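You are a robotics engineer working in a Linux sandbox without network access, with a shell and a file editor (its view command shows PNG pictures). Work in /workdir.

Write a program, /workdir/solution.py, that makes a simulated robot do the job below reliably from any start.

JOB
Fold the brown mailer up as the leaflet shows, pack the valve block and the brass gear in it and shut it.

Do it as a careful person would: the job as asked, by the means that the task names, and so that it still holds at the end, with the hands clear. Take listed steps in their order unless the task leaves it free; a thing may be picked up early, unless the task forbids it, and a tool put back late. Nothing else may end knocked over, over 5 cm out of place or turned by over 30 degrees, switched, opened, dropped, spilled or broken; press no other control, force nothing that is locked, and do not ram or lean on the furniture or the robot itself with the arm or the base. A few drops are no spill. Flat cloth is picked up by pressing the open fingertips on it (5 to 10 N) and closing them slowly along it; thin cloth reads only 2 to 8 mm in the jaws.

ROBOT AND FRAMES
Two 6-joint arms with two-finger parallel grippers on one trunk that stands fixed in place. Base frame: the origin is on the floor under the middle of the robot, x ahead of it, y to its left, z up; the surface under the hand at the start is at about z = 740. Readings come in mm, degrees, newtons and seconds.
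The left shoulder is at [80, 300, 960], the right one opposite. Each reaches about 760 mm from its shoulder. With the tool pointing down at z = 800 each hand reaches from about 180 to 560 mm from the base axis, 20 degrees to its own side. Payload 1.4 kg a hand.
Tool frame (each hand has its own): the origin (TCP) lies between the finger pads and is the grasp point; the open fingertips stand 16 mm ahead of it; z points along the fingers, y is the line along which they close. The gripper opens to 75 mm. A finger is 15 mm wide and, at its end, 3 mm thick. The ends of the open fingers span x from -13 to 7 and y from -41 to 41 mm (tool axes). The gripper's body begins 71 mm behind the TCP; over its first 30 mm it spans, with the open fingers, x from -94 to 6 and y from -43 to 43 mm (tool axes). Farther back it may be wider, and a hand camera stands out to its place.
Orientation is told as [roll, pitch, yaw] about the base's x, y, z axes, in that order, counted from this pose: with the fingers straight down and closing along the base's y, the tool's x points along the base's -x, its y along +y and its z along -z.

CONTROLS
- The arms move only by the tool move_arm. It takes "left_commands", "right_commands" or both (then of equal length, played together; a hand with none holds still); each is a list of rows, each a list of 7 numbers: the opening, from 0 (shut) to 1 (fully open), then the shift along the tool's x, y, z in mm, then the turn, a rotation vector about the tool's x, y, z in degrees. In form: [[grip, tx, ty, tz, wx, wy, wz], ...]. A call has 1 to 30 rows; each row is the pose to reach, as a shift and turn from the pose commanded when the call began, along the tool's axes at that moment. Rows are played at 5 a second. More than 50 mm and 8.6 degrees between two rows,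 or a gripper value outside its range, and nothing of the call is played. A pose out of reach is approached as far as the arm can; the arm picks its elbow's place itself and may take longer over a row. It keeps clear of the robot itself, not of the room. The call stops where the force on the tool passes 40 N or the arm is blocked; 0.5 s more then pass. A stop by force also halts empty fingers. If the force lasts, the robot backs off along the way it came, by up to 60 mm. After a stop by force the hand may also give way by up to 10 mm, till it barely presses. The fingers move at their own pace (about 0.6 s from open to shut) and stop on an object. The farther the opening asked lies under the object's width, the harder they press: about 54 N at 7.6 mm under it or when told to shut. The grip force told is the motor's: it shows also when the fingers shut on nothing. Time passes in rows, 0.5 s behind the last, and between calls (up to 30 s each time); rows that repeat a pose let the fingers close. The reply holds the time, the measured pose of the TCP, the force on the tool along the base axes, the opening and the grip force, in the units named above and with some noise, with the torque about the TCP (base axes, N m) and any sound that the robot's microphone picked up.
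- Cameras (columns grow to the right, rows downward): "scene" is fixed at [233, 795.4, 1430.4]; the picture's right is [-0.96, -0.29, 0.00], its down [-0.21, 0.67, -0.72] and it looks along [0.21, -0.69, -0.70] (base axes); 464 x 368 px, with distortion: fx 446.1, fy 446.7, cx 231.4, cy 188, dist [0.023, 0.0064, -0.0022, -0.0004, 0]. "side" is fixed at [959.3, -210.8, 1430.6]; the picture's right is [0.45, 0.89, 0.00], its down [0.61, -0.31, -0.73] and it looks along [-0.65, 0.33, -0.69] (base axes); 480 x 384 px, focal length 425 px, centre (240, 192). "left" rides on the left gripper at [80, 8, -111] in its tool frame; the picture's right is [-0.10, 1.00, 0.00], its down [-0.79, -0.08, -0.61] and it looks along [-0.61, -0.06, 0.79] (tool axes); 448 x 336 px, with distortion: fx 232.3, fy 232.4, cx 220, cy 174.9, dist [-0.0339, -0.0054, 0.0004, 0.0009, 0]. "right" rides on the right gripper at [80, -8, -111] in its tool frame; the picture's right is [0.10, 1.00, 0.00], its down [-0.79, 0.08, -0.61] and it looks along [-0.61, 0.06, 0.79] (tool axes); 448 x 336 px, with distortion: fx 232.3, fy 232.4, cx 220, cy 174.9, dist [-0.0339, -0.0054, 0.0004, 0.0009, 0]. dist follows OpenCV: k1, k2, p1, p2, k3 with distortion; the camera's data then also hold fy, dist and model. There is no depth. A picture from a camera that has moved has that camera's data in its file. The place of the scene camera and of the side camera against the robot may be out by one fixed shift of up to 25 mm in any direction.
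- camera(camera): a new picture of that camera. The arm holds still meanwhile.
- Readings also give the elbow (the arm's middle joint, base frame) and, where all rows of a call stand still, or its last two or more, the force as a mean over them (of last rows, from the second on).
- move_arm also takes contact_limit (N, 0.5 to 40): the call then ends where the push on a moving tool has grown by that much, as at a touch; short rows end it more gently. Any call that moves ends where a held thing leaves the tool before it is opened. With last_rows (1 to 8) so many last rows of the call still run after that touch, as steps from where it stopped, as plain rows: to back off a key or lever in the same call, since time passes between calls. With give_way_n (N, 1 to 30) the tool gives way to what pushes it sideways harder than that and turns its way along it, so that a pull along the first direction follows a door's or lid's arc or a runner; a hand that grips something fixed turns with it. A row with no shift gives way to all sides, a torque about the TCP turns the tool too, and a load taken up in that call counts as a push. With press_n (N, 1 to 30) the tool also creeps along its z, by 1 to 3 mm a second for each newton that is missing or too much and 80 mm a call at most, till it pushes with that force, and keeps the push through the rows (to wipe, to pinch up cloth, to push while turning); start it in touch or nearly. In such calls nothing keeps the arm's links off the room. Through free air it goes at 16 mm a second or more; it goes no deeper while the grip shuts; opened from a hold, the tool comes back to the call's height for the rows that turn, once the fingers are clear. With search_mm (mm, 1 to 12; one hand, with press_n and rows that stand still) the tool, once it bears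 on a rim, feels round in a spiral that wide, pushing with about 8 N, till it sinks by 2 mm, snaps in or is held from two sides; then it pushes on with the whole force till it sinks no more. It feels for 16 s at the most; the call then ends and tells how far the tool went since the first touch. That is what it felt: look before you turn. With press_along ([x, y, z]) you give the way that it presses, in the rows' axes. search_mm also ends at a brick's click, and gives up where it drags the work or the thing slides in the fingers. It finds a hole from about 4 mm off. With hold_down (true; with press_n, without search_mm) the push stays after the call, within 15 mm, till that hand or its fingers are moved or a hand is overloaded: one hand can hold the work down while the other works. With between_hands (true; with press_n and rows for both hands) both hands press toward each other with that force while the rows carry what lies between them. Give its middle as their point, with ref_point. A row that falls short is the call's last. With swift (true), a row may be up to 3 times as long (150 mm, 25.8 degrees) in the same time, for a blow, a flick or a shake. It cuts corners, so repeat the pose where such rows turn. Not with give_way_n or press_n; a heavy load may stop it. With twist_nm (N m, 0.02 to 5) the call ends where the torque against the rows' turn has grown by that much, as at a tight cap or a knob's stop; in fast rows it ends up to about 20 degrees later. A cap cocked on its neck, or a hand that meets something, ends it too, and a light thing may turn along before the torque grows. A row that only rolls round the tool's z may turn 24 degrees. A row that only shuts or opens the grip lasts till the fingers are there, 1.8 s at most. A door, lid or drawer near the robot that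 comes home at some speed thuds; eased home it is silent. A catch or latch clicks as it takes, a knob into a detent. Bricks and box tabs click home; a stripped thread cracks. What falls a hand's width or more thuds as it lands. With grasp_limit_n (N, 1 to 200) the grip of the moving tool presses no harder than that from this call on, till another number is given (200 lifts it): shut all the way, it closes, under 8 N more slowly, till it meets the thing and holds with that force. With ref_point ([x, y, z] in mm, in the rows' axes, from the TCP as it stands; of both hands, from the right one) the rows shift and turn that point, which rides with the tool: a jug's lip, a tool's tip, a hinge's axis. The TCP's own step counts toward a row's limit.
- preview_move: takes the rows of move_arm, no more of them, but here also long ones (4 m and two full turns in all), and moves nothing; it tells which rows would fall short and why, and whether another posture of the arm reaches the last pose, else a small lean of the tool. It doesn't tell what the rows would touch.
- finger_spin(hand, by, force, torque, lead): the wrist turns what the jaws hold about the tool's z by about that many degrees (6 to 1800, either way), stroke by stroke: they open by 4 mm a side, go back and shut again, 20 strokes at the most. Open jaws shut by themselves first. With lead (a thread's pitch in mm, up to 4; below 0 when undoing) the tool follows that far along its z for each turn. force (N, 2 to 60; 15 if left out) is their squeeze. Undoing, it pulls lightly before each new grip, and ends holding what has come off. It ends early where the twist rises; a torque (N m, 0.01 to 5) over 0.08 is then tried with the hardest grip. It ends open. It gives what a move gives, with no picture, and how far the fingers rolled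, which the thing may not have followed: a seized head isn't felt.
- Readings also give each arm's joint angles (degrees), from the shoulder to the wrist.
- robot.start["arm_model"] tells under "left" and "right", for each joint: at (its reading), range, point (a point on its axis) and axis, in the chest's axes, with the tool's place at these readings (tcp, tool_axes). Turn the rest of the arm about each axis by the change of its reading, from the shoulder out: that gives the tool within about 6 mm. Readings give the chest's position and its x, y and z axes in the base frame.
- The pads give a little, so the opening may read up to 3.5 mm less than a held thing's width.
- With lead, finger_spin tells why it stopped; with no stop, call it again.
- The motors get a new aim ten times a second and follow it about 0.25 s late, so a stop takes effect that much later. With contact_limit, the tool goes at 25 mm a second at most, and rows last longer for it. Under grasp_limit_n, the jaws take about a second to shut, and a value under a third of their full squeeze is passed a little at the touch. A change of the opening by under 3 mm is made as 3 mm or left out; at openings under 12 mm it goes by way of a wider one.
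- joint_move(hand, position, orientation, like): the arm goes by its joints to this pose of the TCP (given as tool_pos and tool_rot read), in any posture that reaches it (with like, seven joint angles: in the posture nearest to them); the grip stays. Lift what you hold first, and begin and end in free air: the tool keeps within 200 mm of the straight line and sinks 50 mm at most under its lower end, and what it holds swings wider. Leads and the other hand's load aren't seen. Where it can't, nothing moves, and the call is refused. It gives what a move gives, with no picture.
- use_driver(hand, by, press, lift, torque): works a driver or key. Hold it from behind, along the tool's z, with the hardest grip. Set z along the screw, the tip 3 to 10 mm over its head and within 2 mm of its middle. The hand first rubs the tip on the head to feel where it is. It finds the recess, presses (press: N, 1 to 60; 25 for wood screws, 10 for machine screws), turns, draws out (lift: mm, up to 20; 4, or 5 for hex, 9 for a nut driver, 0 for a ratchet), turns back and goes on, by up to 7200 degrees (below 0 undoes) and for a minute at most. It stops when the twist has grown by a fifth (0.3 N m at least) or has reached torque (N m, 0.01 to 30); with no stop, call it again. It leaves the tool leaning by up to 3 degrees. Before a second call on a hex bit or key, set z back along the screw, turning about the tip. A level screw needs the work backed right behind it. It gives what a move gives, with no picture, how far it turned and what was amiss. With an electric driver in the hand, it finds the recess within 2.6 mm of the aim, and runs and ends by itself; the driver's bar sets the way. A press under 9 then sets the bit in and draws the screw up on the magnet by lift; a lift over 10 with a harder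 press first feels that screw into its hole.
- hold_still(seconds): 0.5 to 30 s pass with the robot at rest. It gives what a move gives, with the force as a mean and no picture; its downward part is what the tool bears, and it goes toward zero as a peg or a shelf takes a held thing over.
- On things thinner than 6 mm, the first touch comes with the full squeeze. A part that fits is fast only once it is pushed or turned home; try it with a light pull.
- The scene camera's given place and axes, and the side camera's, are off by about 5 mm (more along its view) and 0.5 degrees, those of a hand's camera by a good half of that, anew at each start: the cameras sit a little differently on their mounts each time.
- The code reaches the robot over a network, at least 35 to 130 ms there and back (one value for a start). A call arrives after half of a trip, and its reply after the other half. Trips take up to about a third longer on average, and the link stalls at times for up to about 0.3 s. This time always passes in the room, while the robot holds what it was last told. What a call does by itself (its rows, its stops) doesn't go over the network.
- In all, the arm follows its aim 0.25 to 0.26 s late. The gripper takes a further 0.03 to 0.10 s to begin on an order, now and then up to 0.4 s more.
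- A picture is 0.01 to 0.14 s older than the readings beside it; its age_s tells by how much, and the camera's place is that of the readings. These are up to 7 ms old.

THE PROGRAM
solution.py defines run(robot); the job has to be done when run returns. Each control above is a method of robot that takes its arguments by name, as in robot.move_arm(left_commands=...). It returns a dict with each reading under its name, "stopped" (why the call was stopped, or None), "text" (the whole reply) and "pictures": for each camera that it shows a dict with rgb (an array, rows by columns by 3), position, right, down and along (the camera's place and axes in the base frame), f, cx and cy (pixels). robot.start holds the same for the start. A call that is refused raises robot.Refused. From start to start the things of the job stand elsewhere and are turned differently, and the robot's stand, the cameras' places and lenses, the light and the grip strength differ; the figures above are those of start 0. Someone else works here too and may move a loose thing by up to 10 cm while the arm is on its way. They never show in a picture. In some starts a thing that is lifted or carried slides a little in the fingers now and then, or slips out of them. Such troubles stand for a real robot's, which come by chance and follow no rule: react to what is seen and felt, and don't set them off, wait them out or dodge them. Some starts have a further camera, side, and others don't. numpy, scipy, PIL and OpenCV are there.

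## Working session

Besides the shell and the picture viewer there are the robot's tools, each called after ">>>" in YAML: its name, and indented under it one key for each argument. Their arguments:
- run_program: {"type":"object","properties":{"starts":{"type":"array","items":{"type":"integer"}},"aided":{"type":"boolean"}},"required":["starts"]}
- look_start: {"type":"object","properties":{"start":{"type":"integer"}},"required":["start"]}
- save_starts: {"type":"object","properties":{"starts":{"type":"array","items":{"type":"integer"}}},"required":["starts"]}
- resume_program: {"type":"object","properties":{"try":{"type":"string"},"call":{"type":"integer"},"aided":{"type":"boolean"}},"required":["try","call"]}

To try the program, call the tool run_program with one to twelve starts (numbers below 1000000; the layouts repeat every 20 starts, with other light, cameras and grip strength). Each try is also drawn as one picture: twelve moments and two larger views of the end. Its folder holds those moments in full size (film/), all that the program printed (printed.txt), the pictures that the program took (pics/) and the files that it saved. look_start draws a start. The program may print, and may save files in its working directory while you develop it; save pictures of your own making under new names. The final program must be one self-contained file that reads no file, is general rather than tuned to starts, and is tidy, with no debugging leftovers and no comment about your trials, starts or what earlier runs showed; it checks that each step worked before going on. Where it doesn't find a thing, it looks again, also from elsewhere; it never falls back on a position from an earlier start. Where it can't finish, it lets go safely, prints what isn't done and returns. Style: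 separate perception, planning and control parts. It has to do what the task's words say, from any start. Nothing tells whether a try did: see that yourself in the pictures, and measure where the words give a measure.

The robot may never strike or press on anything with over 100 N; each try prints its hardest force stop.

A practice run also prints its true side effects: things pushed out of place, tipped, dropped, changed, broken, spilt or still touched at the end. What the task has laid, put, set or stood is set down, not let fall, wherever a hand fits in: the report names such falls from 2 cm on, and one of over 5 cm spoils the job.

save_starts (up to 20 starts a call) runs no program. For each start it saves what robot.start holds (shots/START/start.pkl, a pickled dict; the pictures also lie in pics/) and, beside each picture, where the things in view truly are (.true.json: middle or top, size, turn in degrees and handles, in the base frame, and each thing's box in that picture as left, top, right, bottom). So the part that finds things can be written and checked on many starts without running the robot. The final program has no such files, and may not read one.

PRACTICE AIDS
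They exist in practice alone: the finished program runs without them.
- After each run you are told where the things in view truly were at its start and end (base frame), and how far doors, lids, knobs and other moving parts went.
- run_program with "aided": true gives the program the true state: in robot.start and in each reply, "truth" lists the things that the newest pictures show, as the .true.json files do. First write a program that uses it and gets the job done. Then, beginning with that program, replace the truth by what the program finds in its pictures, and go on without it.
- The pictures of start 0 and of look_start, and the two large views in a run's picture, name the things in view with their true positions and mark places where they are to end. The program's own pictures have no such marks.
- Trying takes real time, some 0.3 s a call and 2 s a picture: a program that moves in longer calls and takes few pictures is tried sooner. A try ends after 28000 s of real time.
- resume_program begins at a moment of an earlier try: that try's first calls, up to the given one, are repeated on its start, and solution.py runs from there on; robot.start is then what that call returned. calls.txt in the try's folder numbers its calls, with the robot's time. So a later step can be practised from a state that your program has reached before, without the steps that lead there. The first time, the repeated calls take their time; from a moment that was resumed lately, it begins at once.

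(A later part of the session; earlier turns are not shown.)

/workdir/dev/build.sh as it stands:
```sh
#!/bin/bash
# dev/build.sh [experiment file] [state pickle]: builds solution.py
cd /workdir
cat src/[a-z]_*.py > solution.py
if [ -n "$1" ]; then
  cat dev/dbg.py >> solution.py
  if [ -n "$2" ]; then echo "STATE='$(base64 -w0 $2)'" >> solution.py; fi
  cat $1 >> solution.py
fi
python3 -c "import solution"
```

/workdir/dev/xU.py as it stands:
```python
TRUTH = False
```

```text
truly, parts that move: brown mailer right front ear turns from 90 (shut) to 0 (open) degrees: -0 at the start, -67 to 172 on the way, 89.5 at the end; brown mailer front wall turns from 90 (shut) to 0 (open) degrees: 0 at the start, 0 to 158 on the way, 89.2 at the end; brown mailer right outer wall turns from 90 (shut) to 0 (open) degrees: -0 at the start, -0 to 90.4 on the way, 89.6 at the end; brown mailer right wall top turns from 90 (shut) to 0 (open) degrees: 0 at the start, 0 to 91.1 on the way, 90.8 at the end; brown mailer right inner wall turns from 90 (shut) to 0 (open) degrees: 0 at the start, 0 to 105.6 on the way, 88.5 at the end; brown mailer left inner wall turns from 90 (shut) to 0 (open) degrees: 0 at the start, 0 to 106 on the way, 88.8 at the end; brown mailer left wall top turns from 90 (shut) to 0 (open) degrees: 0 at the start, 0 to 98.8 on the way, 90.6 at the end; brown mailer left back ear turns from 90 (shut) to 0 (open) degrees: 0 at the start, 0 to 157.4 on the way, 89.5 at the end
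locking the left side: stopped in row 16 (right hand): the force on the tool passed its limit at 40 N (the readings are from after the stop); the commanded pose is now the measured one
packing the valve block: stopped in row 4 (left hand): the held thing left the tool; the commanded pose is now the measured one

start 124: the program ran to its end; ended at 1141 s after 541 calls; force stops 0; side effects: none; picture: runs/141_start124/film.png
truly, at the start (base frame, mm): brown mailer middle [257.0, 134.0, 741.0], turned -85.0 degrees; valve block middle [409.0, 345.0, 748.0], turned -142.0 degrees; brown mailer inside top [261.0, 134.0, 743.0], turned -85.0 degrees; brass gear middle [310.0, -195.0, 748.0], turned 54.0 degrees; brown mailer left back ear middle [333.0, 261.0, 741.0], turned to 0.0 degrees (shut 90.0, open 0.0); brown mailer left outer wall middle [246.0, 263.0, 741.0], turned to -0.0 degrees (shut 90.0, open 0.0); brown mailer left wall top middle [243.0, 298.0, 741.0], turned to 0.0 degrees (shut 90.0, open 0.0); brown mailer left inner wall middle [240.0, 332.0, 741.0], turned to 0.0 degrees (shut 90.0, open 0.0); brown mailer left lid wing middle [422.0, 259.0, 741.0], turned to 0.0 degrees (shut 90.0, open 0.0); brown mailer back wall middle [345.0, 141.0, 741.0], turned to -0.0 degrees (shut 90.0, open 0.0); brown mailer right wall top middle [271.0, -30.0, 741.0], turned to 0.0 degrees (shut 90.0, open 0.0); brown mailer right outer wall middle [268.0, 4.0, 741.0], turned to -0.0 degrees (shut 90.0, open 0.0); brown mailer right inner wall middle [274.0, -64.0, 741.0], turned to 0.0 degrees (shut 90.0, open 0.0); brown mailer left front ear middle [161.0, 246.0, 741.0], turned to -0.0 degrees (shut 90.0, open 0.0); brown mailer right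 back ear middle [354.0, 22.0, 741.0], turned to 0.0 degrees (shut 90.0, open 0.0); brown mailer right front ear middle [181.0, 7.0, 741.0], turned to -0.0 degrees (shut 90.0, open 0.0)
truly, at the end (base frame, mm): brown mailer middle [365.0, 1.0, 741.0], turned -85.0 degrees; valve block middle [365.0, 34.0, 751.0], turned -175.0 degrees; brown mailer inside top [369.0, 2.0, 743.0], turned -85.0 degrees; brass gear middle [365.0, -30.0, 751.0], turned -16.0 degrees; brown mailer left wall top middle [357.0, 96.0, 805.0], turned to 90.2 degrees (shut 90.0, open 0.0); brown mailer right wall top middle [373.0, -94.0, 804.0], turned to 91.1 degrees (shut 90.0, open 0.0); brown mailer right front ear middle [341.0, -96.0, 772.0], turned to 89.5 degrees (shut 90.0, open 0.0); brown mailer left outer wall middle [357.0, 99.0, 773.0], turned to 89.6 degrees (shut 90.0, open 0.0); brown mailer right outer wall middle [373.0, -97.0, 773.0], turned to 89.6 degrees (shut 90.0, open 0.0); brown mailer left lid wing middle [359.0, 88.0, 779.0], turned to 89.1 degrees (shut 90.0, open 0.0); brown mailer left inner wall middle [358.0, 92.0, 774.0], turned to 89.2 degrees (shut 90.0, open 0.0); brown mailer right inner wall middle [373.0, -90.0, 773.0], turned to 88.3 degrees (shut 90.0, open 0.0); brown mailer left back ear middle [388.0, 99.0, 771.0], turned to 89.5 degrees (shut 90.0, open 0.0); brown mailer right back ear middle [404.0, -91.0, 771.0], turned to 89.5 degrees (shut 90.0, open 0.0); brown mailer lid middle [365.0, 1.0, 802.0], turned to 91.2 degrees (shut 90.0, open 0.0); brown mailer front wall middle [308.0, -3.0, 773.0], turned to 89.2 degrees (shut 90.0, open 0.0)
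truly, parts that move: brown mailer left back ear turns from 90 (shut) to 0 (open) degrees: 0 at the start, 0 to 159.4 on the way, 89.5 at the end; brown mailer left outer wall turns from 90 (shut) to 0 (open) degrees: -0 at the start, -0 to 90.4 on the way, 89.6 at the end; brown mailer left wall top turns from 90 (shut) to 0 (open) degrees: 0 at the start, 0 to 98.2 on the way, 90.2 at the end; brown mailer left inner wall turns from 90 (shut) to 0 (open) degrees: 0 at the start, 0 to 104.6 on the way, 89.2 at the end; brown mailer left lid wing turns from 90 (shut) to 0 (open) degrees: 0 at the start, 0 to 170.8 on the way, 89.1 at the end; brown mailer back wall turns from 90 (shut) to 0 (open) degrees: -0 at the start, -0 to 91.7 on the way, 91.2 at the end; brown mailer right wall top turns from 90 (shut) to 0 (open) degrees: 0 at the start, 0 to 97.6 on the way, 91.1 at the end; brown mailer right outer wall turns from 90 (shut) to 0 (open) degrees: -0 at the start, -0 to 90.4 on the way, 89.6 at the end
setting the valve block aside: the valve block has been moved

start 123: the program ran to its end; ended at 1632 s after 783 calls; force stops 2, the hardest at 44 N; side effects: none; picture: runs/141_start123/film.png
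truly, at the start (base frame, mm): brown mailer middle [256.0, 134.0, 741.0], turned -90.0 degrees; valve block middle [368.0, 377.0, 748.0], turned -47.0 degrees; brown mailer inside top [260.0, 134.0, 743.0], turned -90.0 degrees; brass gear middle [369.0, -213.0, 748.0], turned -121.0 degrees; brown mailer right outer wall middle [257.0, 4.0, 741.0], turned to -0.0 degrees (shut 90.0, open 0.0); brown mailer right wall top middle [257.0, -30.0, 741.0], turned to 0.0 degrees (shut 90.0, open 0.0); brown mailer right back ear middle [344.0, 15.0, 741.0], turned to 0.0 degrees (shut 90.0, open 0.0); brown mailer right inner wall middle [257.0, -65.0, 741.0], turned to 0.0 degrees (shut 90.0, open 0.0); brown mailer right front ear middle [170.0, 14.0, 741.0], turned to -0.0 degrees (shut 90.0, open 0.0); brown mailer left inner wall middle [256.0, 334.0, 741.0], turned to 0.0 degrees (shut 90.0, open 0.0); brown mailer left wall top middle [256.0, 299.0, 741.0], turned to 0.0 degrees (shut 90.0, open 0.0); brown mailer back wall middle [345.0, 135.0, 741.0], turned to -0.0 degrees (shut 90.0, open 0.0); brown mailer left back ear middle [343.0, 255.0, 741.0], turned to 0.0 degrees (shut 90.0, open 0.0); brown mailer front wall middle [169.0, 134.0, 741.0], turned to 0.0 degrees (shut 90.0, open 0.0); brown mailer left outer wall middle [256.0, 264.0, 741.0], turned to -0.0 degrees (shut 90.0, open 0.0); brown mailer right lid wing middle [432.0, 25.0, 741.0], turned to 0.0 degrees (shut 90.0, open 0.0)
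truly, at the end (base frame, mm): brown mailer middle [371.0, -2.0, 741.0], turned -88.0 degrees; valve block middle [368.0, 34.0, 751.0], turned 2.0 degrees; brown mailer inside top [375.0, -2.0, 743.0], turned -88.0 degrees; brass gear middle [370.0, -33.0, 751.0], turned -178.0 degrees; brown mailer left lid wing middle [396.0, 86.0, 858.0], turned to 88.4 degrees (shut 90.0, open 0.0); brown mailer right lid wing middle [402.0, -89.0, 858.0], turned to 88.8 degrees (shut 90.0, open 0.0); brown mailer right wall top middle [374.0, -97.0, 805.0], turned to 80.8 degrees (shut 90.0, open 0.0); brown mailer left wall top middle [368.0, 93.0, 805.0], turned to 90.3 degrees (shut 90.0, open 0.0); brown mailer right front ear middle [343.0, -98.0, 771.0], turned to 89.5 degrees (shut 90.0, open 0.0); brown mailer right outer wall middle [374.0, -101.0, 773.0], turned to 89.6 degrees (shut 90.0, open 0.0); brown mailer left front ear middle [337.0, 92.0, 771.0], turned to 89.5 degrees (shut 90.0, open 0.0); brown mailer left outer wall middle [368.0, 96.0, 773.0], turned to 89.6 degrees (shut 90.0, open 0.0); brown mailer right inner wall middle [374.0, -94.0, 775.0], turned to 98.5 degrees (shut 90.0, open 0.0); brown mailer left inner wall middle [368.0, 89.0, 773.0], turned to 89.0 degrees (shut 90.0, open 0.0); brown mailer right back ear middle [404.0, -96.0, 771.0], turned to 89.5 degrees (shut 90.0, open 0.0); brown mailer left back ear middle [398.0, 94.0, 771.0], turned to 89.5 degrees (shut 90.0, open 0.0)
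truly, parts that move: brown mailer right outer wall turns from 90 (shut) to 0 (open) degrees: -0 at the start, -0.1 to 90.5 on the way, 89.6 at the end; brown mailer right wall top turns from 90 (shut) to 0 (open) degrees: 0 at the start, -10.3 to 81.1 on the way, 80.8 at the end; brown mailer right back ear turns from 90 (shut) to 0 (open) degrees: 0 at the start, -0.5 to 168.2 on the way, 89.5 at the end; brown mailer right inner wall turns from 90 (shut) to 0 (open) degrees: 0 at the start, 0 to 141.3 on the way, 98.5 at the end; brown mailer right front ear turns from 90 (shut) to 0 (open) degrees: -0 at the start, -69.4 to 172 on the way, 89.5 at the end; brown mailer left inner wall turns from 90 (shut) to 0 (open) degrees: 0 at the start, 0 to 107.5 on the way, 89 at the end; brown mailer left wall top turns from 90 (shut) to 0 (open) degrees: 0 at the start, -0.1 to 95.4 on the way, 90.3 at the end; brown mailer back wall turns from 90 (shut) to 0 (open) degrees: -0 at the start, -0.1 to 109.2 on the way, 91.2 at the end
raising the back wall: stopped in row 5 (right hand): the force on the tool passed its limit at 40 N (the readings are from after the stop); the commanded pose is now the measured one
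locking the right side: stopped in row 4 (right hand): the force on the tool passed its limit at 44 N (the readings are from after the stop); the commanded pose is now the measured one
Stopped at: shutting the lid. Not done: lid.

start 134: the program ran to its end; ended at 1118 s after 520 calls; force stops 0; side effects: none; picture: runs/141_start134/film.png
truly, at the start (base frame, mm): brown mailer middle [300.0, 126.0, 741.0], turned -103.0 degrees; valve block middle [460.0, 272.0, 748.0], turned 169.0 degrees; brown mailer inside top [304.0, 125.0, 743.0], turned -103.0 degrees; brass gear middle [510.0, -121.0, 748.0], turned -79.0 degrees; brown mailer left inner wall middle [344.0, 320.0, 741.0], turned to 0.0 degrees (shut 90.0, open 0.0); brown mailer left wall top middle [337.0, 287.0, 741.0], turned to 0.0 degrees (shut 90.0, open 0.0); brown mailer left front ear middle [242.0, 262.0, 741.0], turned to -0.0 degrees (shut 90.0, open 0.0); brown mailer left outer wall middle [329.0, 253.0, 741.0], turned to -0.0 degrees (shut 90.0, open 0.0); brown mailer left back ear middle [411.0, 224.0, 741.0], turned to 0.0 degrees (shut 90.0, open 0.0); brown mailer right inner wall middle [256.0, -68.0, 741.0], turned to 0.0 degrees (shut 90.0, open 0.0)
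truly, at the end (base frame, mm): brown mailer middle [372.0, -4.0, 741.0], turned -86.0 degrees; valve block middle [365.0, 31.0, 751.0], turned -176.0 degrees; brown mailer right wall top middle [378.0, -99.0, 804.0], turned to 90.7 degrees (shut 90.0, open 0.0); brown mailer left wall top middle [365.0, 91.0, 805.0], turned to 89.7 degrees (shut 90.0, open 0.0); brown mailer right outer wall middle [378.0, -103.0, 773.0], turned to 89.6 degrees (shut 90.0, open 0.0); brown mailer left outer wall middle [365.0, 94.0, 773.0], turned to 89.6 degrees (shut 90.0, open 0.0); brown mailer right inner wall middle [378.0, -96.0, 773.0], turned to 88.6 degrees (shut 90.0, open 0.0); brown mailer left front ear middle [334.0, 89.0, 772.0], turned to 89.5 degrees (shut 90.0, open 0.0); brown mailer left inner wall middle [366.0, 87.0, 774.0], turned to 89.7 degrees (shut 90.0, open 0.0); brown mailer left lid wing middle [367.0, 83.0, 779.0], turned to 89.2 degrees (shut 90.0, open 0.0); brown mailer left back ear middle [396.0, 93.0, 771.0], turned to 89.5 degrees (shut 90.0, open 0.0); brown mailer lid middle [372.0, -4.0, 802.0], turned to 91.2 degrees (shut 90.0, open 0.0); brown mailer front wall middle [315.0, -8.0, 773.0], turned to 89.2 degrees (shut 90.0, open 0.0); brown mailer tuck flap middle [318.0, -8.0, 772.0], turned to 88.4 degrees (shut 90.0, open 0.0); brown mailer back wall middle [427.0, -1.0, 773.0], turned to 91.2 degrees (shut 90.0, open 0.0)
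truly, parts that move: brown mailer left inner wall turns from 90 (shut) to 0 (open) degrees: 0 at the start, 0 to 107.7 on the way, 89.7 at the end; brown mailer left wall top turns from 90 (shut) to 0 (open) degrees: 0 at the start, 0 to 98 on the way, 89.7 at the end; brown mailer left front ear turns from 90 (shut) to 0 (open) degrees: -0 at the start, -69 to 172 on the way, 89.5 at the end; brown mailer left outer wall turns from 90 (shut) to 0 (open) degrees: -0 at the start, -4.6 to 90.4 on the way, 89.6 at the end; brown mailer left back ear turns from 90 (shut) to 0 (open) degrees: 0 at the start, 0 to 159.6 on the way, 89.5 at the end; brown mailer right inner wall turns from 90 (shut) to 0 (open) degrees: 0 at the start, 0 to 107.8 on the way, 88.6 at the end; brown mailer front wall turns from 90 (shut) to 0 (open) degrees: 0 at the start, 0 to 158.5 on the way, 89.2 at the end; brown mailer back wall turns from 90 (shut) to 0 (open) degrees: -0 at the start, -0 to 91.2 on the way, 91.2 at the end

start 135: the program ran to its end; ended at 1237 s after 578 calls; force stops 0; side effects: none; picture: runs/141_start135/film.png
truly, at the start (base frame, mm): brown mailer middle [385.0, 164.0, 741.0], turned -119.0 degrees; valve block middle [617.0, 371.0, 748.0], turned -82.0 degrees; brown mailer inside top [389.0, 162.0, 743.0], turned -119.0 degrees; brass gear middle [583.0, -223.0, 748.0], turned -127.0 degrees; brown mailer left front ear middle [367.0, 311.0, 741.0], turned to -0.0 degrees (shut 90.0, open 0.0); brown mailer left inner wall middle [481.0, 339.0, 741.0], turned to 0.0 degrees (shut 90.0, open 0.0); brown mailer front wall middle [308.0, 207.0, 741.0], turned to 0.0 degrees (shut 90.0, open 0.0); brown mailer left wall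 top middle [465.0, 309.0, 741.0], turned to 0.0 degrees (shut 90.0, open 0.0); brown mailer left outer wall middle [448.0, 278.0, 741.0], turned to -0.0 degrees (shut 90.0, open 0.0)
truly, at the end (base frame, mm): brown mailer middle [367.0, -5.0, 741.0], turned -86.0 degrees; valve block middle [371.0, 30.0, 751.0], turned 3.0 degrees; brown mailer right wall top middle [373.0, -100.0, 804.0], turned to 91.4 degrees (shut 90.0, open 0.0); brown mailer left wall top middle [361.0, 90.0, 805.0], turned to 89.1 degrees (shut 90.0, open 0.0); brown mailer right front ear middle [342.0, -102.0, 772.0], turned to 89.5 degrees (shut 90.0, open 0.0); brown mailer right outer wall middle [374.0, -103.0, 773.0], turned to 89.6 degrees (shut 90.0, open 0.0); brown mailer right lid wing middle [374.0, -92.0, 779.0], turned to 89.0 degrees (shut 90.0, open 0.0); brown mailer right inner wall middle [373.0, -96.0, 773.0], turned to 88.0 degrees (shut 90.0, open 0.0); brown mailer left outer wall middle [361.0, 93.0, 773.0], turned to 89.6 degrees (shut 90.0, open 0.0); brown mailer left front ear middle [329.0, 88.0, 772.0], turned to 89.5 degrees (shut 90.0, open 0.0); brown mailer left inner wall middle [361.0, 86.0, 774.0], turned to 90.2 degrees (shut 90.0, open 0.0); brown mailer left lid wing middle [363.0, 82.0, 779.0], turned to 89.1 degrees (shut 90.0, open 0.0); brown mailer right back ear middle [404.0, -98.0, 771.0], turned to 89.5 degrees (shut 90.0, open 0.0); brown mailer left back ear middle [392.0, 92.0, 771.0], turned to 89.5 degrees (shut 90.0, open 0.0); brown mailer lid middle [368.0, -5.0, 802.0], turned to 91.2 degrees (shut 90.0, open 0.0); brown mailer front wall middle [310.0, -9.0, 773.0], turned to 89.2 degrees (shut 90.0, open 0.0)
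truly, parts that move: brown mailer left front ear turns from 90 (shut) to 0 (open) degrees: -0 at the start, -71 to 172 on the way, 89.5 at the end; brown mailer left inner wall turns from 90 (shut) to 0 (open) degrees: 0 at the start, 0 to 107.4 on the way, 90.2 at the end; brown mailer front wall turns from 90 (shut) to 0 (open) degrees: 0 at the start, 0 to 159.2 on the way, 89.2 at the end; brown mailer left wall top turns from 90 (shut) to 0 (open) degrees: 0 at the start, 0 to 96.9 on the way, 89.1 at the end; brown mailer left outer wall turns from 90 (shut) to 0 (open) degrees: -0 at the start, -0 to 90.4 on the way, 89.6 at the end; brown mailer right front ear turns from 90 (shut) to 0 (open) degrees: -0 at the start, -71 to 172 on the way, 89.5 at the end; brown mailer left back ear turns from 90 (shut) to 0 (open) degrees: 0 at the start, 0 to 158.2 on the way, 89.5 at the end; brown mailer back wall turns from 90 (shut) to 0 (open) degrees: -0 at the start, -0 to 91.4 on the way, 91.2 at the end

start 138: the program ran to its end; ended at 1153 s after 511 calls; force stops 0; side effects: none; picture: runs/141_start138/film.png
truly, at the start (base frame, mm): brown mailer middle [430.0, 82.0, 741.0], turned -82.0 degrees; valve block middle [481.0, 479.0, 748.0], turned -95.0 degrees; brown mailer inside top [434.0, 83.0, 743.0], turned -82.0 degrees; brass gear middle [488.0, -265.0, 748.0], turned -96.0 degrees; brown mailer left inner wall middle [403.0, 280.0, 741.0], turned to 0.0 degrees (shut 90.0, open 0.0); brown mailer left wall top middle [408.0, 246.0, 741.0], turned to 0.0 degrees (shut 90.0, open 0.0); brown mailer left front ear middle [328.0, 189.0, 741.0], turned to -0.0 degrees (shut 90.0, open 0.0); brown mailer right inner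 wall middle [457.0, -115.0, 741.0], turned to 0.0 degrees (shut 90.0, open 0.0); brown mailer left outer wall middle [413.0, 211.0, 741.0], turned to -0.0 degrees (shut 90.0, open 0.0); brown mailer right wall top middle [452.0, -81.0, 741.0], turned to 0.0 degrees (shut 90.0, open 0.0)
truly, at the end (base frame, mm): brown mailer middle [365.0, 0.0, 741.0], turned -90.0 degrees; valve block middle [365.0, 35.0, 751.0], turned -179.0 degrees; brown mailer inside top [369.0, 0.0, 743.0], turned -90.0 degrees; brass gear middle [364.0, -32.0, 751.0], turned -125.0 degrees; brown mailer right wall top middle [366.0, -95.0, 804.0], turned to 90.8 degrees (shut 90.0, open 0.0); brown mailer left wall top middle [364.0, 95.0, 805.0], turned to 89.4 degrees (shut 90.0, open 0.0); brown mailer right front ear middle [334.0, -95.0, 772.0], turned to 89.5 degrees (shut 90.0, open 0.0); brown mailer left front ear middle [333.0, 95.0, 772.0], turned to 89.5 degrees (shut 90.0, open 0.0); brown mailer right outer wall middle [366.0, -98.0, 773.0], turned to 89.6 degrees (shut 90.0, open 0.0); brown mailer left outer wall middle [364.0, 99.0, 773.0], turned to 89.6 degrees (shut 90.0, open 0.0); brown mailer right inner wall middle [366.0, -91.0, 773.0], turned to 88.6 degrees (shut 90.0, open 0.0); brown mailer right lid wing middle [367.0, -87.0, 779.0], turned to 90.5 degrees (shut 90.0, open 0.0); brown mailer left inner wall middle [364.0, 92.0, 774.0], turned to 89.9 degrees (shut 90.0, open 0.0); brown mailer left lid wing middle [365.0, 87.0, 779.0], turned to 89.9 degrees (shut 90.0, open 0.0); brown mailer right back ear middle [397.0, -95.0, 771.0], turned to 89.5 degrees (shut 90.0, open 0.0); brown mailer left back ear middle [395.0, 96.0, 771.0], turned to 89.5 degrees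 (shut 90.0, open 0.0)
truly, parts that move: brown mailer left inner wall turns from 90 (shut) to 0 (open) degrees: 0 at the start, 0 to 110.3 on the way, 89.9 at the end; brown mailer left wall top turns from 90 (shut) to 0 (open) degrees: 0 at the start, 0 to 95.2 on the way, 89.4 at the end; brown mailer left front ear turns from 90 (shut) to 0 (open) degrees: -0 at the start, -69.3 to 172 on the way, 89.5 at the end; brown mailer right inner wall turns from 90 (shut) to 0 (open) degrees: 0 at the start, 0 to 107.4 on the way, 88.6 at the end; brown mailer left outer wall turns from 90 (shut) to 0 (open) degrees: -0 at the start, -0 to 90.4 on the way, 89.6 at the end; brown mailer right wall top turns from 90 (shut) to 0 (open) degrees: 0 at the start, 0 to 97.2 on the way, 90.8 at the end; brown mailer left back ear turns from 90 (shut) to 0 (open) degrees: 0 at the start, 0 to 158.3 on the way, 89.5 at the end; brown mailer front wall turns from 90 (shut) to 0 (open) degrees: 0 at the start, 0 to 158.6 on the way, 89.2 at the end

start 122: the program ran to its end; ended at 1108 s after 537 calls; force stops 0; side effects: none; picture: runs/141_start122/film.png
truly, at the start (base frame, mm): brown mailer middle [318.0, -28.0, 741.0], turned -102.0 degrees; valve block middle [434.0, 268.0, 748.0], turned 17.0 degrees; brown mailer inside top [322.0, -29.0, 743.0], turned -102.0 degrees; brass gear middle [431.0, -402.0, 748.0], turned 163.0 degrees; brown mailer left outer wall middle [344.0, 100.0, 741.0], turned to -0.0 degrees (shut 90.0, open 0.0); brown mailer left wall top middle [351.0, 134.0, 741.0], turned to 0.0 degrees (shut 90.0, open 0.0); brown mailer left front ear middle [257.0, 107.0, 741.0], turned to -0.0 degrees (shut 90.0, open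 0.0); brown mailer left inner wall middle [358.0, 167.0, 741.0], turned to 0.0 degrees (shut 90.0, open 0.0); brown mailer left back ear middle [427.0, 72.0, 741.0], turned to 0.0 degrees (shut 90.0, open 0.0); brown mailer front wall middle [232.0, -10.0, 741.0], turned to 0.0 degrees (shut 90.0, open 0.0); brown mailer back wall middle [404.0, -46.0, 741.0], turned to -0.0 degrees (shut 90.0, open 0.0); brown mailer left lid wing middle [511.0, 45.0, 741.0], turned to 0.0 degrees (shut 90.0, open 0.0); brown mailer lid middle [489.0, -63.0, 741.0], turned to -0.0 degrees (shut 90.0, open 0.0); brown mailer right front ear middle [209.0, -128.0, 741.0], turned to -0.0 degrees (shut 90.0, open 0.0); brown mailer right outer wall middle [292.0, -155.0, 741.0], turned to -0.0 degrees (shut 90.0, open 0.0); brown mailer right back ear middle [379.0, -163.0, 741.0], turned to 0.0 degrees (shut 90.0, open 0.0)
truly, at the end (base frame, mm): brown mailer middle [369.0, 1.0, 741.0], turned -90.0 degrees; valve block middle [365.0, 36.0, 751.0], turned 0.0 degrees; brown mailer inside top [373.0, 1.0, 743.0], turned -90.0 degrees; brass gear middle [367.0, -30.0, 751.0], turned 130.0 degrees; brown mailer left wall top middle [370.0, 96.0, 805.0], turned to 89.5 degrees (shut 90.0, open 0.0); brown mailer right wall top middle [369.0, -94.0, 804.0], turned to 90.7 degrees (shut 90.0, open 0.0); brown mailer left front ear middle [338.0, 96.0, 772.0], turned to 89.5 degrees (shut 90.0, open 0.0); brown mailer left outer wall middle [370.0, 99.0, 773.0], turned to 89.6 degrees (shut 90.0, open 0.0); brown mailer right outer wall middle [369.0, -98.0, 773.0], turned to 89.6 degrees (shut 90.0, open 0.0); brown mailer left inner wall middle [370.0, 92.0, 774.0], turned to 89.8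 degrees (shut 90.0, open 0.0); brown mailer left lid wing middle [370.0, 87.0, 779.0], turned to 91.9 degrees (shut 90.0, open 0.0); brown mailer right inner wall middle [369.0, -91.0, 773.0], turned to 88.7 degrees (shut 90.0, open 0.0); brown mailer right lid wing middle [370.0, -86.0, 779.0], turned to 90.8 degrees (shut 90.0, open 0.0); brown mailer left back ear middle [400.0, 96.0, 771.0], turned to 89.5 degrees (shut 90.0, open 0.0); brown mailer right back ear middle [400.0, -94.0, 771.0], turned to 89.5 degrees (shut 90.0, open 0.0); brown mailer lid middle [370.0, 1.0, 802.0], turned to 91.1 degrees (shut 90.0, open 0.0)
truly, parts that move: brown mailer left outer wall turns from 90 (shut) to 0 (open) degrees: -0 at the start, -4.9 to 90.4 on the way, 89.6 at the end; brown mailer left wall top turns from 90 (shut) to 0 (open) degrees: 0 at the start, 0 to 97.3 on the way, 89.5 at the end; brown mailer left front ear turns from 90 (shut) to 0 (open) degrees: -0 at the start, -71.8 to 172 on the way, 89.5 at the end; brown mailer left inner wall turns from 90 (shut) to 0 (open) degrees: 0 at the start, 0 to 108.7 on the way, 89.8 at the end; brown mailer left back ear turns from 90 (shut) to 0 (open) degrees: 0 at the start, 0 to 159.1 on the way, 89.5 at the end; brown mailer front wall turns from 90 (shut) to 0 (open) degrees: 0 at the start, 0 to 159.4 on the way, 89.2 at the end; brown mailer back wall turns from 90 (shut) to 0 (open) degrees: -0 at the start, -0 to 91.3 on the way, 91.2 at the end; brown mailer left lid wing turns from 90 (shut) to 0 (open) degrees: 0 at the start, 0 to 172 on the way, 91.9 at the end
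packing the brass gear: the brass gear has been moved
packing the brass gear: stopped in row 5 (right hand): the held thing left the tool; the commanded pose is now the measured one

start 125: the program ran to its end; ended at 1157 s after 539 calls; force stops 0; side effects: none; picture: runs/141_start125/film.png
truly, at the start (base frame, mm): brown mailer middle [380.0, 133.0, 741.0], turned -96.0 degrees; valve block middle [459.0, 413.0, 748.0], turned 98.0 degrees; brown mailer inside top [384.0, 133.0, 743.0], turned -96.0 degrees; brass gear middle [537.0, -122.0, 748.0], turned -171.0 degrees; brown mailer left front ear middle [307.0, 262.0, 741.0], turned to -0.0 degrees (shut 90.0, open 0.0); brown mailer left outer wall middle [395.0, 263.0, 741.0], turned to -0.0 degrees (shut 90.0, open 0.0); brown mailer left wall top middle [399.0, 297.0, 741.0], turned to 0.0 degrees (shut 90.0, open 0.0); brown mailer left inner wall middle [402.0, 331.0, 741.0], turned to 0.0 degrees (shut 90.0, open 0.0); brown mailer front wall middle [293.0, 143.0, 741.0], turned to 0.0 degrees (shut 90.0, open 0.0); brown mailer left back ear middle [480.0, 243.0, 741.0], turned to 0.0 degrees (shut 90.0, open 0.0); brown mailer back wall middle [468.0, 124.0, 741.0], turned to -0.0 degrees (shut 90.0, open 0.0); brown mailer right front ear middle [281.0, 24.0, 741.0], turned to -0.0 degrees (shut 90.0, open 0.0); brown mailer right inner wall middle [359.0, -64.0, 741.0], turned to 0.0 degrees (shut 90.0, open 0.0); brown mailer left lid wing middle [566.0, 224.0, 741.0], turned to 0.0 degrees (shut 90.0, open 0.0); brown mailer right outer wall middle [366.0, 4.0, 741.0], turned to -0.0 degrees (shut 90.0, open 0.0); brown mailer lid middle [554.0, 114.0, 741.0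], turned to -0.0 degrees (shut 90.0, open 0.0)
truly, at the end (base frame, mm): brown mailer middle [361.0, -3.0, 741.0], turned -89.0 degrees; valve block middle [360.0, 33.0, 751.0], turned 180.0 degrees; brown mailer inside top [365.0, -3.0, 743.0], turned -89.0 degrees; brown mailer right wall top middle [362.0, -98.0, 804.0], turned to 91.1 degrees (shut 90.0, open 0.0); brown mailer left wall top middle [360.0, 92.0, 804.0], turned to 90.8 degrees (shut 90.0, open 0.0); brown mailer right front ear middle [331.0, -99.0, 772.0], turned to 89.5 degrees (shut 90.0, open 0.0); brown mailer right outer wall middle [363.0, -102.0, 773.0], turned to 89.6 degrees (shut 90.0, open 0.0); brown mailer right lid wing middle [363.0, -90.0, 779.0], turned to 89.6 degrees (shut 90.0, open 0.0); brown mailer right inner wall middle [362.0, -94.0, 773.0], turned to 88.2 degrees (shut 90.0, open 0.0); brown mailer left front ear middle [328.0, 92.0, 772.0], turned to 89.5 degrees (shut 90.0, open 0.0); brown mailer left outer wall middle [360.0, 95.0, 773.0], turned to 89.6 degrees (shut 90.0, open 0.0); brown mailer left lid wing middle [361.0, 84.0, 779.0], turned to 89.0 degrees (shut 90.0, open 0.0); brown mailer left inner wall middle [360.0, 88.0, 773.0], turned to 88.6 degrees (shut 90.0, open 0.0); brown mailer right back ear middle [393.0, -98.0, 771.0], turned to 89.5 degrees (shut 90.0, open 0.0); brown mailer left back ear middle [391.0, 92.0, 771.0], turned to 89.5 degrees (shut 90.0, open 0.0); brown mailer lid middle [361.0, -3.0, 802.0], turned to 91.1 degrees (shut 90.0, open 0.0)
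truly, parts that move: brown mailer left front ear turns from 90 (shut) to 0 (open) degrees: -0 at the start, -66.7 to 172 on the way, 89.5 at the end; brown mailer left outer wall turns from 90 (shut) to 0 (open) degrees: -0 at the start, -5.2 to 90.4 on the way, 89.6 at the end; brown mailer left wall top turns from 90 (shut) to 0 (open) degrees: 0 at the start, 0 to 98.6 on the way, 90.8 at the end; brown mailer left inner wall turns from 90 (shut) to 0 (open) degrees: 0 at the start, 0 to 106.8 on the way, 88.6 at the end; brown mailer front wall turns from 90 (shut) to 0 (open) degrees: 0 at the start, 0 to 157.9 on the way, 89.2 at the end; brown mailer left back ear turns from 90 (shut) to 0 (open) degrees: 0 at the start, 0 to 157.1 on the way, 89.5 at the end; brown mailer back wall turns from 90 (shut) to 0 (open) degrees: -0 at the start, -0 to 91.2 on the way, 91.2 at the end; brown mailer right front ear turns from 90 (shut) to 0 (open) degrees: -0 at the start, -66.7 to 172 on the way, 89.5 at the end

start 130: the program ran to its end; ended at 1209 s after 578 calls; force stops 0; side effects: none; picture: runs/141_start130/film.png
truly, at the start (base frame, mm): brown mailer middle [377.0, -39.0, 741.0], turned -95.0 degrees; valve block middle [492.0, 306.0, 748.0], turned -61.0 degrees; brown mailer inside top [381.0, -40.0, 743.0], turned -95.0 degrees; brass gear middle [624.0, -239.0, 748.0], turned 40.0 degrees; brown mailer left front ear middle [301.0, 88.0, 741.0], turned to -0.0 degrees (shut 90.0, open 0.0); brown mailer left outer wall middle [388.0, 90.0, 741.0], turned to -0.0 degrees (shut 90.0, open 0.0); brown mailer left wall top middle [392.0, 125.0, 741.0], turned to 0.0 degrees (shut 90.0, open 0.0); brown mailer left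 inner wall middle [395.0, 159.0, 741.0], turned to 0.0 degrees (shut 90.0, open 0.0); brown mailer front wall middle [289.0, -31.0, 741.0], turned to 0.0 degrees (shut 90.0, open 0.0); brown mailer left back ear middle [474.0, 72.0, 741.0], turned to 0.0 degrees (shut 90.0, open 0.0); brown mailer back wall middle [464.0, -47.0, 741.0], turned to -0.0 degrees (shut 90.0, open 0.0); brown mailer left lid wing middle [561.0, 54.0, 741.0], turned to 0.0 degrees (shut 90.0, open 0.0); brown mailer right front ear middle [279.0, -151.0, 741.0], turned to -0.0 degrees (shut 90.0, open 0.0); brown mailer right outer wall middle [365.0, -169.0, 741.0], turned to -0.0 degrees (shut 90.0, open 0.0); brown mailer lid middle [550.0, -55.0, 741.0], turned to -0.0 degrees (shut 90.0, open 0.0); brown mailer right back ear middle [452.0, -167.0, 741.0], turned to 0.0 degrees (shut 90.0, open 0.0)
truly, at the end (base frame, mm): brown mailer middle [371.0, -3.0, 741.0], turned -87.0 degrees; valve block middle [370.0, 30.0, 751.0], turned 4.0 degrees; brown mailer inside top [375.0, -3.0, 743.0], turned -87.0 degrees; brass gear middle [372.0, -34.0, 751.0], turned 13.0 degrees; brown mailer left wall top middle [366.0, 92.0, 805.0], turned to 89.7 degrees (shut 90.0, open 0.0); brown mailer right wall top middle [377.0, -98.0, 804.0], turned to 91.3 degrees (shut 90.0, open 0.0); brown mailer right front ear middle [345.0, -100.0, 772.0], turned to 89.5 degrees (shut 90.0, open 0.0); brown mailer left front ear middle [334.0, 90.0, 772.0], turned to 89.5 degrees (shut 90.0, open 0.0); brown mailer left outer wall middle [366.0, 96.0, 773.0], turned to 89.6 degrees (shut 90.0, open 0.0); brown mailer right outer wall middle [377.0, -101.0, 773.0], turned to 89.6 degrees (shut 90.0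, open 0.0); brown mailer left inner wall middle [366.0, 88.0, 774.0], turned to 89.6 degrees (shut 90.0, open 0.0); brown mailer left lid wing middle [367.0, 84.0, 779.0], turned to 89.5 degrees (shut 90.0, open 0.0); brown mailer right inner wall middle [377.0, -94.0, 773.0], turned to 88.1 degrees (shut 90.0, open 0.0); brown mailer right lid wing middle [378.0, -89.0, 779.0], turned to 91.8 degrees (shut 90.0, open 0.0); brown mailer left back ear middle [396.0, 94.0, 771.0], turned to 89.5 degrees (shut 90.0, open 0.0); brown mailer right back ear middle [408.0, -96.0, 771.0], turned to 89.5 degrees (shut 90.0, open 0.0)
truly, parts that move: brown mailer left front ear turns from 90 (shut) to 0 (open) degrees: -0 at the start, -70.8 to 172 on the way, 89.5 at the end; brown mailer left outer wall turns from 90 (shut) to 0 (open) degrees: -0 at the start, -0 to 90.4 on the way, 89.6 at the end; brown mailer left wall top turns from 90 (shut) to 0 (open) degrees: 0 at the start, 0 to 98.2 on the way, 89.7 at the end; brown mailer left inner wall turns from 90 (shut) to 0 (open) degrees: 0 at the start, 0 to 107.2 on the way, 89.6 at the end; brown mailer front wall turns from 90 (shut) to 0 (open) degrees: 0 at the start, 0 to 159.1 on the way, 89.2 at the end; brown mailer left back ear turns from 90 (shut) to 0 (open) degrees: 0 at the start, 0 to 160.1 on the way, 89.5 at the end; brown mailer back wall turns from 90 (shut) to 0 (open) degrees: -0 at the start, -0 to 91.2 on the way, 91.2 at the end; brown mailer left lid wing turns from 90 (shut) to 0 (open) degrees: 0 at the start, 0 to 171.3 on the way, 89.5 at the end
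setting the valve block aside: the valve block has been moved
packing the valve block: stopped in row 7 (left hand): the held thing left the tool; the commanded pose is now the measured one

start 137: the program ran to its end; ended at 1142 s after 532 calls; force stops 0; side effects: none; picture: runs/141_start137/film.png
truly, at the start (base frame, mm): brown mailer middle [379.0, 4.0, 741.0], turned -98.0 degrees; valve block middle [484.0, 325.0, 748.0], turned -75.0 degrees; brown mailer inside top [383.0, 3.0, 743.0], turned -98.0 degrees; brass gear middle [558.0, -288.0, 748.0], turned 89.0 degrees; brown mailer right front ear middle [276.0, -103.0, 741.0], turned to -0.0 degrees (shut 90.0, open 0.0); brown mailer right outer wall middle [360.0, -125.0, 741.0], turned to -0.0 degrees (shut 90.0, open 0.0); brown mailer right wall top middle [356.0, -160.0, 741.0], turned to 0.0 degrees (shut 90.0, open 0.0); brown mailer right inner wall middle [351.0, -194.0, 741.0], turned to 0.0 degrees (shut 90.0, open 0.0); brown mailer right back ear middle [448.0, -127.0, 741.0], turned to 0.0 degrees (shut 90.0, open 0.0); brown mailer front wall middle [292.0, 16.0, 741.0], turned to 0.0 degrees (shut 90.0, open 0.0); brown mailer left front ear middle [310.0, 135.0, 741.0], turned to -0.0 degrees (shut 90.0, open 0.0); brown mailer left outer wall middle [397.0, 132.0, 741.0], turned to -0.0 degrees (shut 90.0, open 0.0); brown mailer back wall middle [466.0, -9.0, 741.0], turned to -0.0 degrees (shut 90.0, open 0.0); brown mailer left wall top middle [402.0, 167.0, 741.0], turned to 0.0 degrees (shut 90.0, open 0.0); brown mailer left inner wall middle [406.0, 201.0, 741.0], turned to 0.0 degrees (shut 90.0, open 0.0); brown mailer right lid wing middle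 [536.0, -130.0, 741.0], turned to 0.0 degrees (shut 90.0, open 0.0)
truly, at the end (base frame, mm): brown mailer middle [369.0, 3.0, 741.0], turned -90.0 degrees; valve block middle [370.0, 38.0, 751.0], turned 1.0 degrees; brown mailer inside top [373.0, 3.0, 743.0], turned -90.0 degrees; brass gear middle [366.0, -31.0, 751.0], turned 60.0 degrees; brown mailer left wall top middle [369.0, 98.0, 805.0], turned to 89.4 degrees (shut 90.0, open 0.0); brown mailer right wall top middle [370.0, -92.0, 804.0], turned to 90.7 degrees (shut 90.0, open 0.0); brown mailer left front ear middle [337.0, 98.0, 772.0], turned to 89.5 degrees (shut 90.0, open 0.0); brown mailer left outer wall middle [369.0, 101.0, 773.0], turned to 89.6 degrees (shut 90.0, open 0.0); brown mailer right front ear middle [338.0, -92.0, 772.0], turned to 89.5 degrees (shut 90.0, open 0.0); brown mailer right outer wall middle [370.0, -96.0, 773.0], turned to 89.6 degrees (shut 90.0, open 0.0); brown mailer left inner wall middle [369.0, 94.0, 774.0], turned to 90.0 degrees (shut 90.0, open 0.0); brown mailer left lid wing middle [370.0, 89.0, 779.0], turned to 91.8 degrees (shut 90.0, open 0.0); brown mailer right inner wall middle [370.0, -89.0, 773.0], turned to 88.6 degrees (shut 90.0, open 0.0); brown mailer right lid wing middle [371.0, -84.0, 779.0], turned to 90.2 degrees (shut 90.0, open 0.0); brown mailer left back ear middle [400.0, 98.0, 771.0], turned to 89.5 degrees (shut 90.0, open 0.0); brown mailer right back ear middle [401.0, -92.0, 771.0], turned to 89.5 degrees (shut 90.0, open 0.0)
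truly, parts that move: brown mailer right front ear turns from 90 (shut) to 0 (open) degrees: -0 at the start, -69.2 to 172 on the way, 89.5 at the end; brown mailer right outer wall turns from 90 (shut) to 0 (open) degrees: -0 at the start, -0 to 90.4 on the way, 89.6 at the end; brown mailer right wall top turns from 90 (shut) to 0 (open) degrees: 0 at the start, 0 to 98.2 on the way, 90.7 at the end; brown mailer right inner wall turns from 90 (shut) to 0 (open) degrees: 0 at the start, 0 to 107.8 on the way, 88.6 at the end; brown mailer right back ear turns from 90 (shut) to 0 (open) degrees: 0 at the start, -0.9 to 169.8 on the way, 89.5 at the end; brown mailer front wall turns from 90 (shut) to 0 (open) degrees: 0 at the start, 0 to 158.6 on the way, 89.2 at the end; brown mailer left front ear turns from 90 (shut) to 0 (open) degrees: -0 at the start, -69.2 to 172 on the way, 89.5 at the end; brown mailer left outer wall turns from 90 (shut) to 0 (open) degrees: -0 at the start, -0 to 90.4 on the way, 89.6 at the end
```

View /workdir/runs/141_start123/film.png

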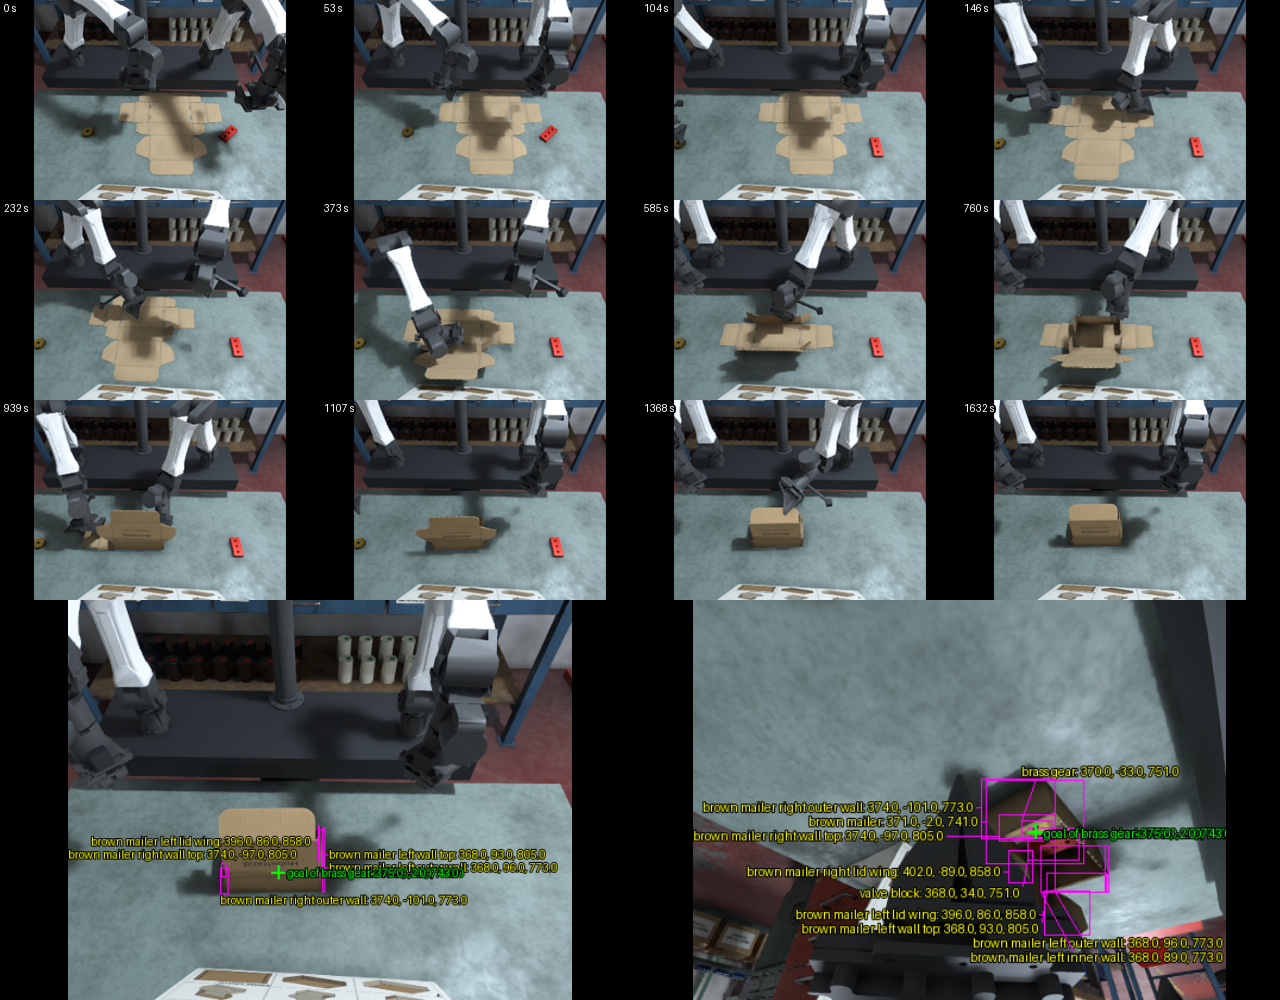

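```bash
cd /workdir
ls runs/141_start123 runs/141_start123/film; ls runs/141_start123/pics | wc -l; sed -n 1,6p runs/141_start123/calls.txt | cut -c1-250; grep -n -i "stop\|click" runs/141_start123/calls.txt | cut -c1-200 | head; sed -n 150,200p dev/dbg.py
```

```text
runs/141_start123:
calls.txt
film
film.png
pics
printed.txt
solution.py

runs/141_start123/film:
00_0s.png
01_53s.png
02_104s.png
03_146s.png
04_232s.png
05_373s.png
06_585s.png
07_760s.png
08_939s.png
09_1107s.png
10_1368s.png
11_1632s.png
368
1 2.4 s move_arm
2 4.0 s move_arm
3 4.0 s camera
4 4.1 s camera
5 7.9 s move_arm
6 8.0 s camera
            true = truth(job); log('survey err', motion_vector(inverse(true.frame) @ job.mailer.frame)[[0, 1, 5]], job.body.table.near, job.body.table.far, job.body.table.sides)
    save(f's{k + 1}', job); log(f'=== {k + 1} END call {spy.n} t={spy.last["time"]:.0f}')
def main(robot):
    job = restore(robot) if FIRST else Job(Body(Spy(robot)))
    try:
        if FIRST: job.step = FIRST; job.views = job.look_from([h for h in HANDS if h not in job.holds], LOOKOUTS) if FIRST in (1, 10, 11) else []
        go(job, FIRST, LAST); job.free_hands()
    except (Unfinished, Trouble) as t:
        print('STOPPED', job.step, t); job.back_off()
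    truth(job); print(job.body.robot.state())
def run(robot):
    try: main(robot)
    except Exception: print(traceback.format_exc()[-700:])
    finally:
        pickle.dump(CASES, open('cases.pkl', 'wb')); pickle.dump(ITEMLOG, open('items.pkl', 'wb')); open('trace.txt', 'w').write('\n'.join(TRACE) + '\n'); open('log.txt', 'w').write('\n'.join(TEXT) + '\n')
```

```bash
cd /workdir && awk '$2>1330' runs/141_start123/calls.txt | awk '{printf "%s:%s%s ",$1,int($2),($4=="camera"?"c":($4=="move_arm"?"":$4))}'; echo; ls runs/141_start123/pics | tail -14; python3 - <<'E'
import glob,cv2,numpy as np
f=sorted(glob.glob('runs/141_start123/pics/*.png'))
im=[cv2.imread(x) for x in f[-6:]]
cv2.imwrite('dev/t.png',np.vstack([np.hstack(im[:3]),np.hstack(im[3:])]))
E
```

```text
634:1331 635:1339 636:1342 637:1343 638:1345 639:1347 640:1349 641:1350 642:1350c 643:1350c 644:1354 645:1354c 646:1354c 647:1357 648:1361 649:1364 650:1367 651:1369 652:1370 653:1371 654:1373 655:1375 656:1378 657:1380 658:1380c 659:1380c 660:1384 661:1384c 662:1384c 663:1387 664:1395 665:1398 666:1401 667:1403 668:1404 669:1405 670:1408 671:1409 672:1412 673:1414 674:1414c 675:1414c 676:1418 677:1418c 678:1418c 679:1421 680:1428 681:1432 682:1433 683:1435 684:1436 685:1438 686:1440 687:1440c 688:1440c 689:1444 690:1444c 691:1444c 692:1447 693:1451 694:1454 695:1457 696:1459 697:1460 698:1461 699:1463 700:1464 701:1468 702:1469 703:1469c 704:1470c 705:1473 706:1473c 707:1473c 708:1476 709:1485 710:1488 711:1491 712:1493 713:1494 714:1495 715:1498 716:1499 717:1502 718:1504 719:1504c 720:1504c 721:1508 722:1508c 723:1508c 724:1511 725:1519 726:1523 727:1524 728:1526 729:1527 730:1529 731:1531 732:1531c 733:1531c 734:1535 735:1535c 736:1535c 737:1538 738:1542 739:1545 740:1548 741:1550 742:1551 743:1552 744:1555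 745:1556 746:1559 747:1561 748:1561c 749:1561c 750:1565 751:1565c 752:1565c 753:1568 754:1576 755:1579 756:1580 757:1582 758:1583 759:1586 760:1587 761:1587c 762:1587c 763:1591 764:1591c 765:1591c 766:1594 767:1599 768:1601 769:1605 770:1606 771:1607 772:1608 773:1611 774:1612 775:1616 776:1618 777:1618c 778:1618c 779:1622 780:1622c 781:1622c 782:1625 783:1632 
826_right.json
826_right.png
828_left.json
828_left.png
829_right.json
829_right.png
842_left.json
842_left.png
843_right.json
843_right.png
845_left.json
845_left.png
846_right.json
846_right.png
```

View /workdir/dev/t.png

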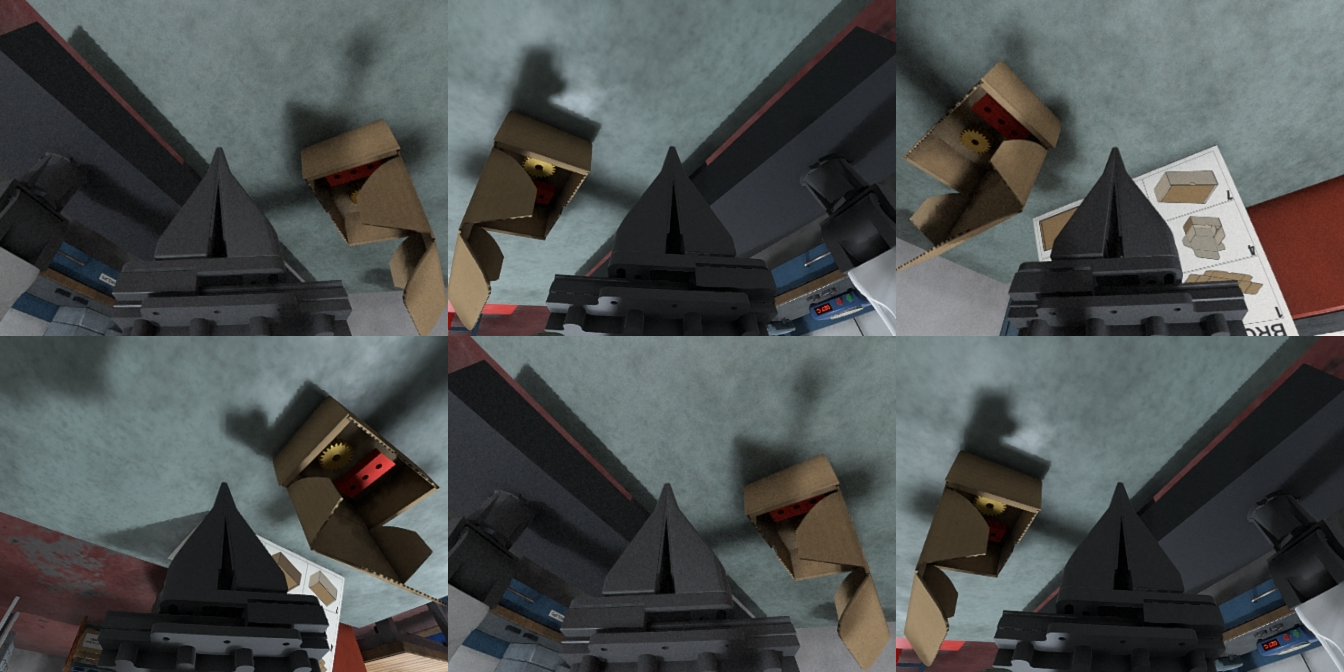

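```bash
cd /workdir && dev/build.sh dev/xU.py
```

```text
(no output)
```

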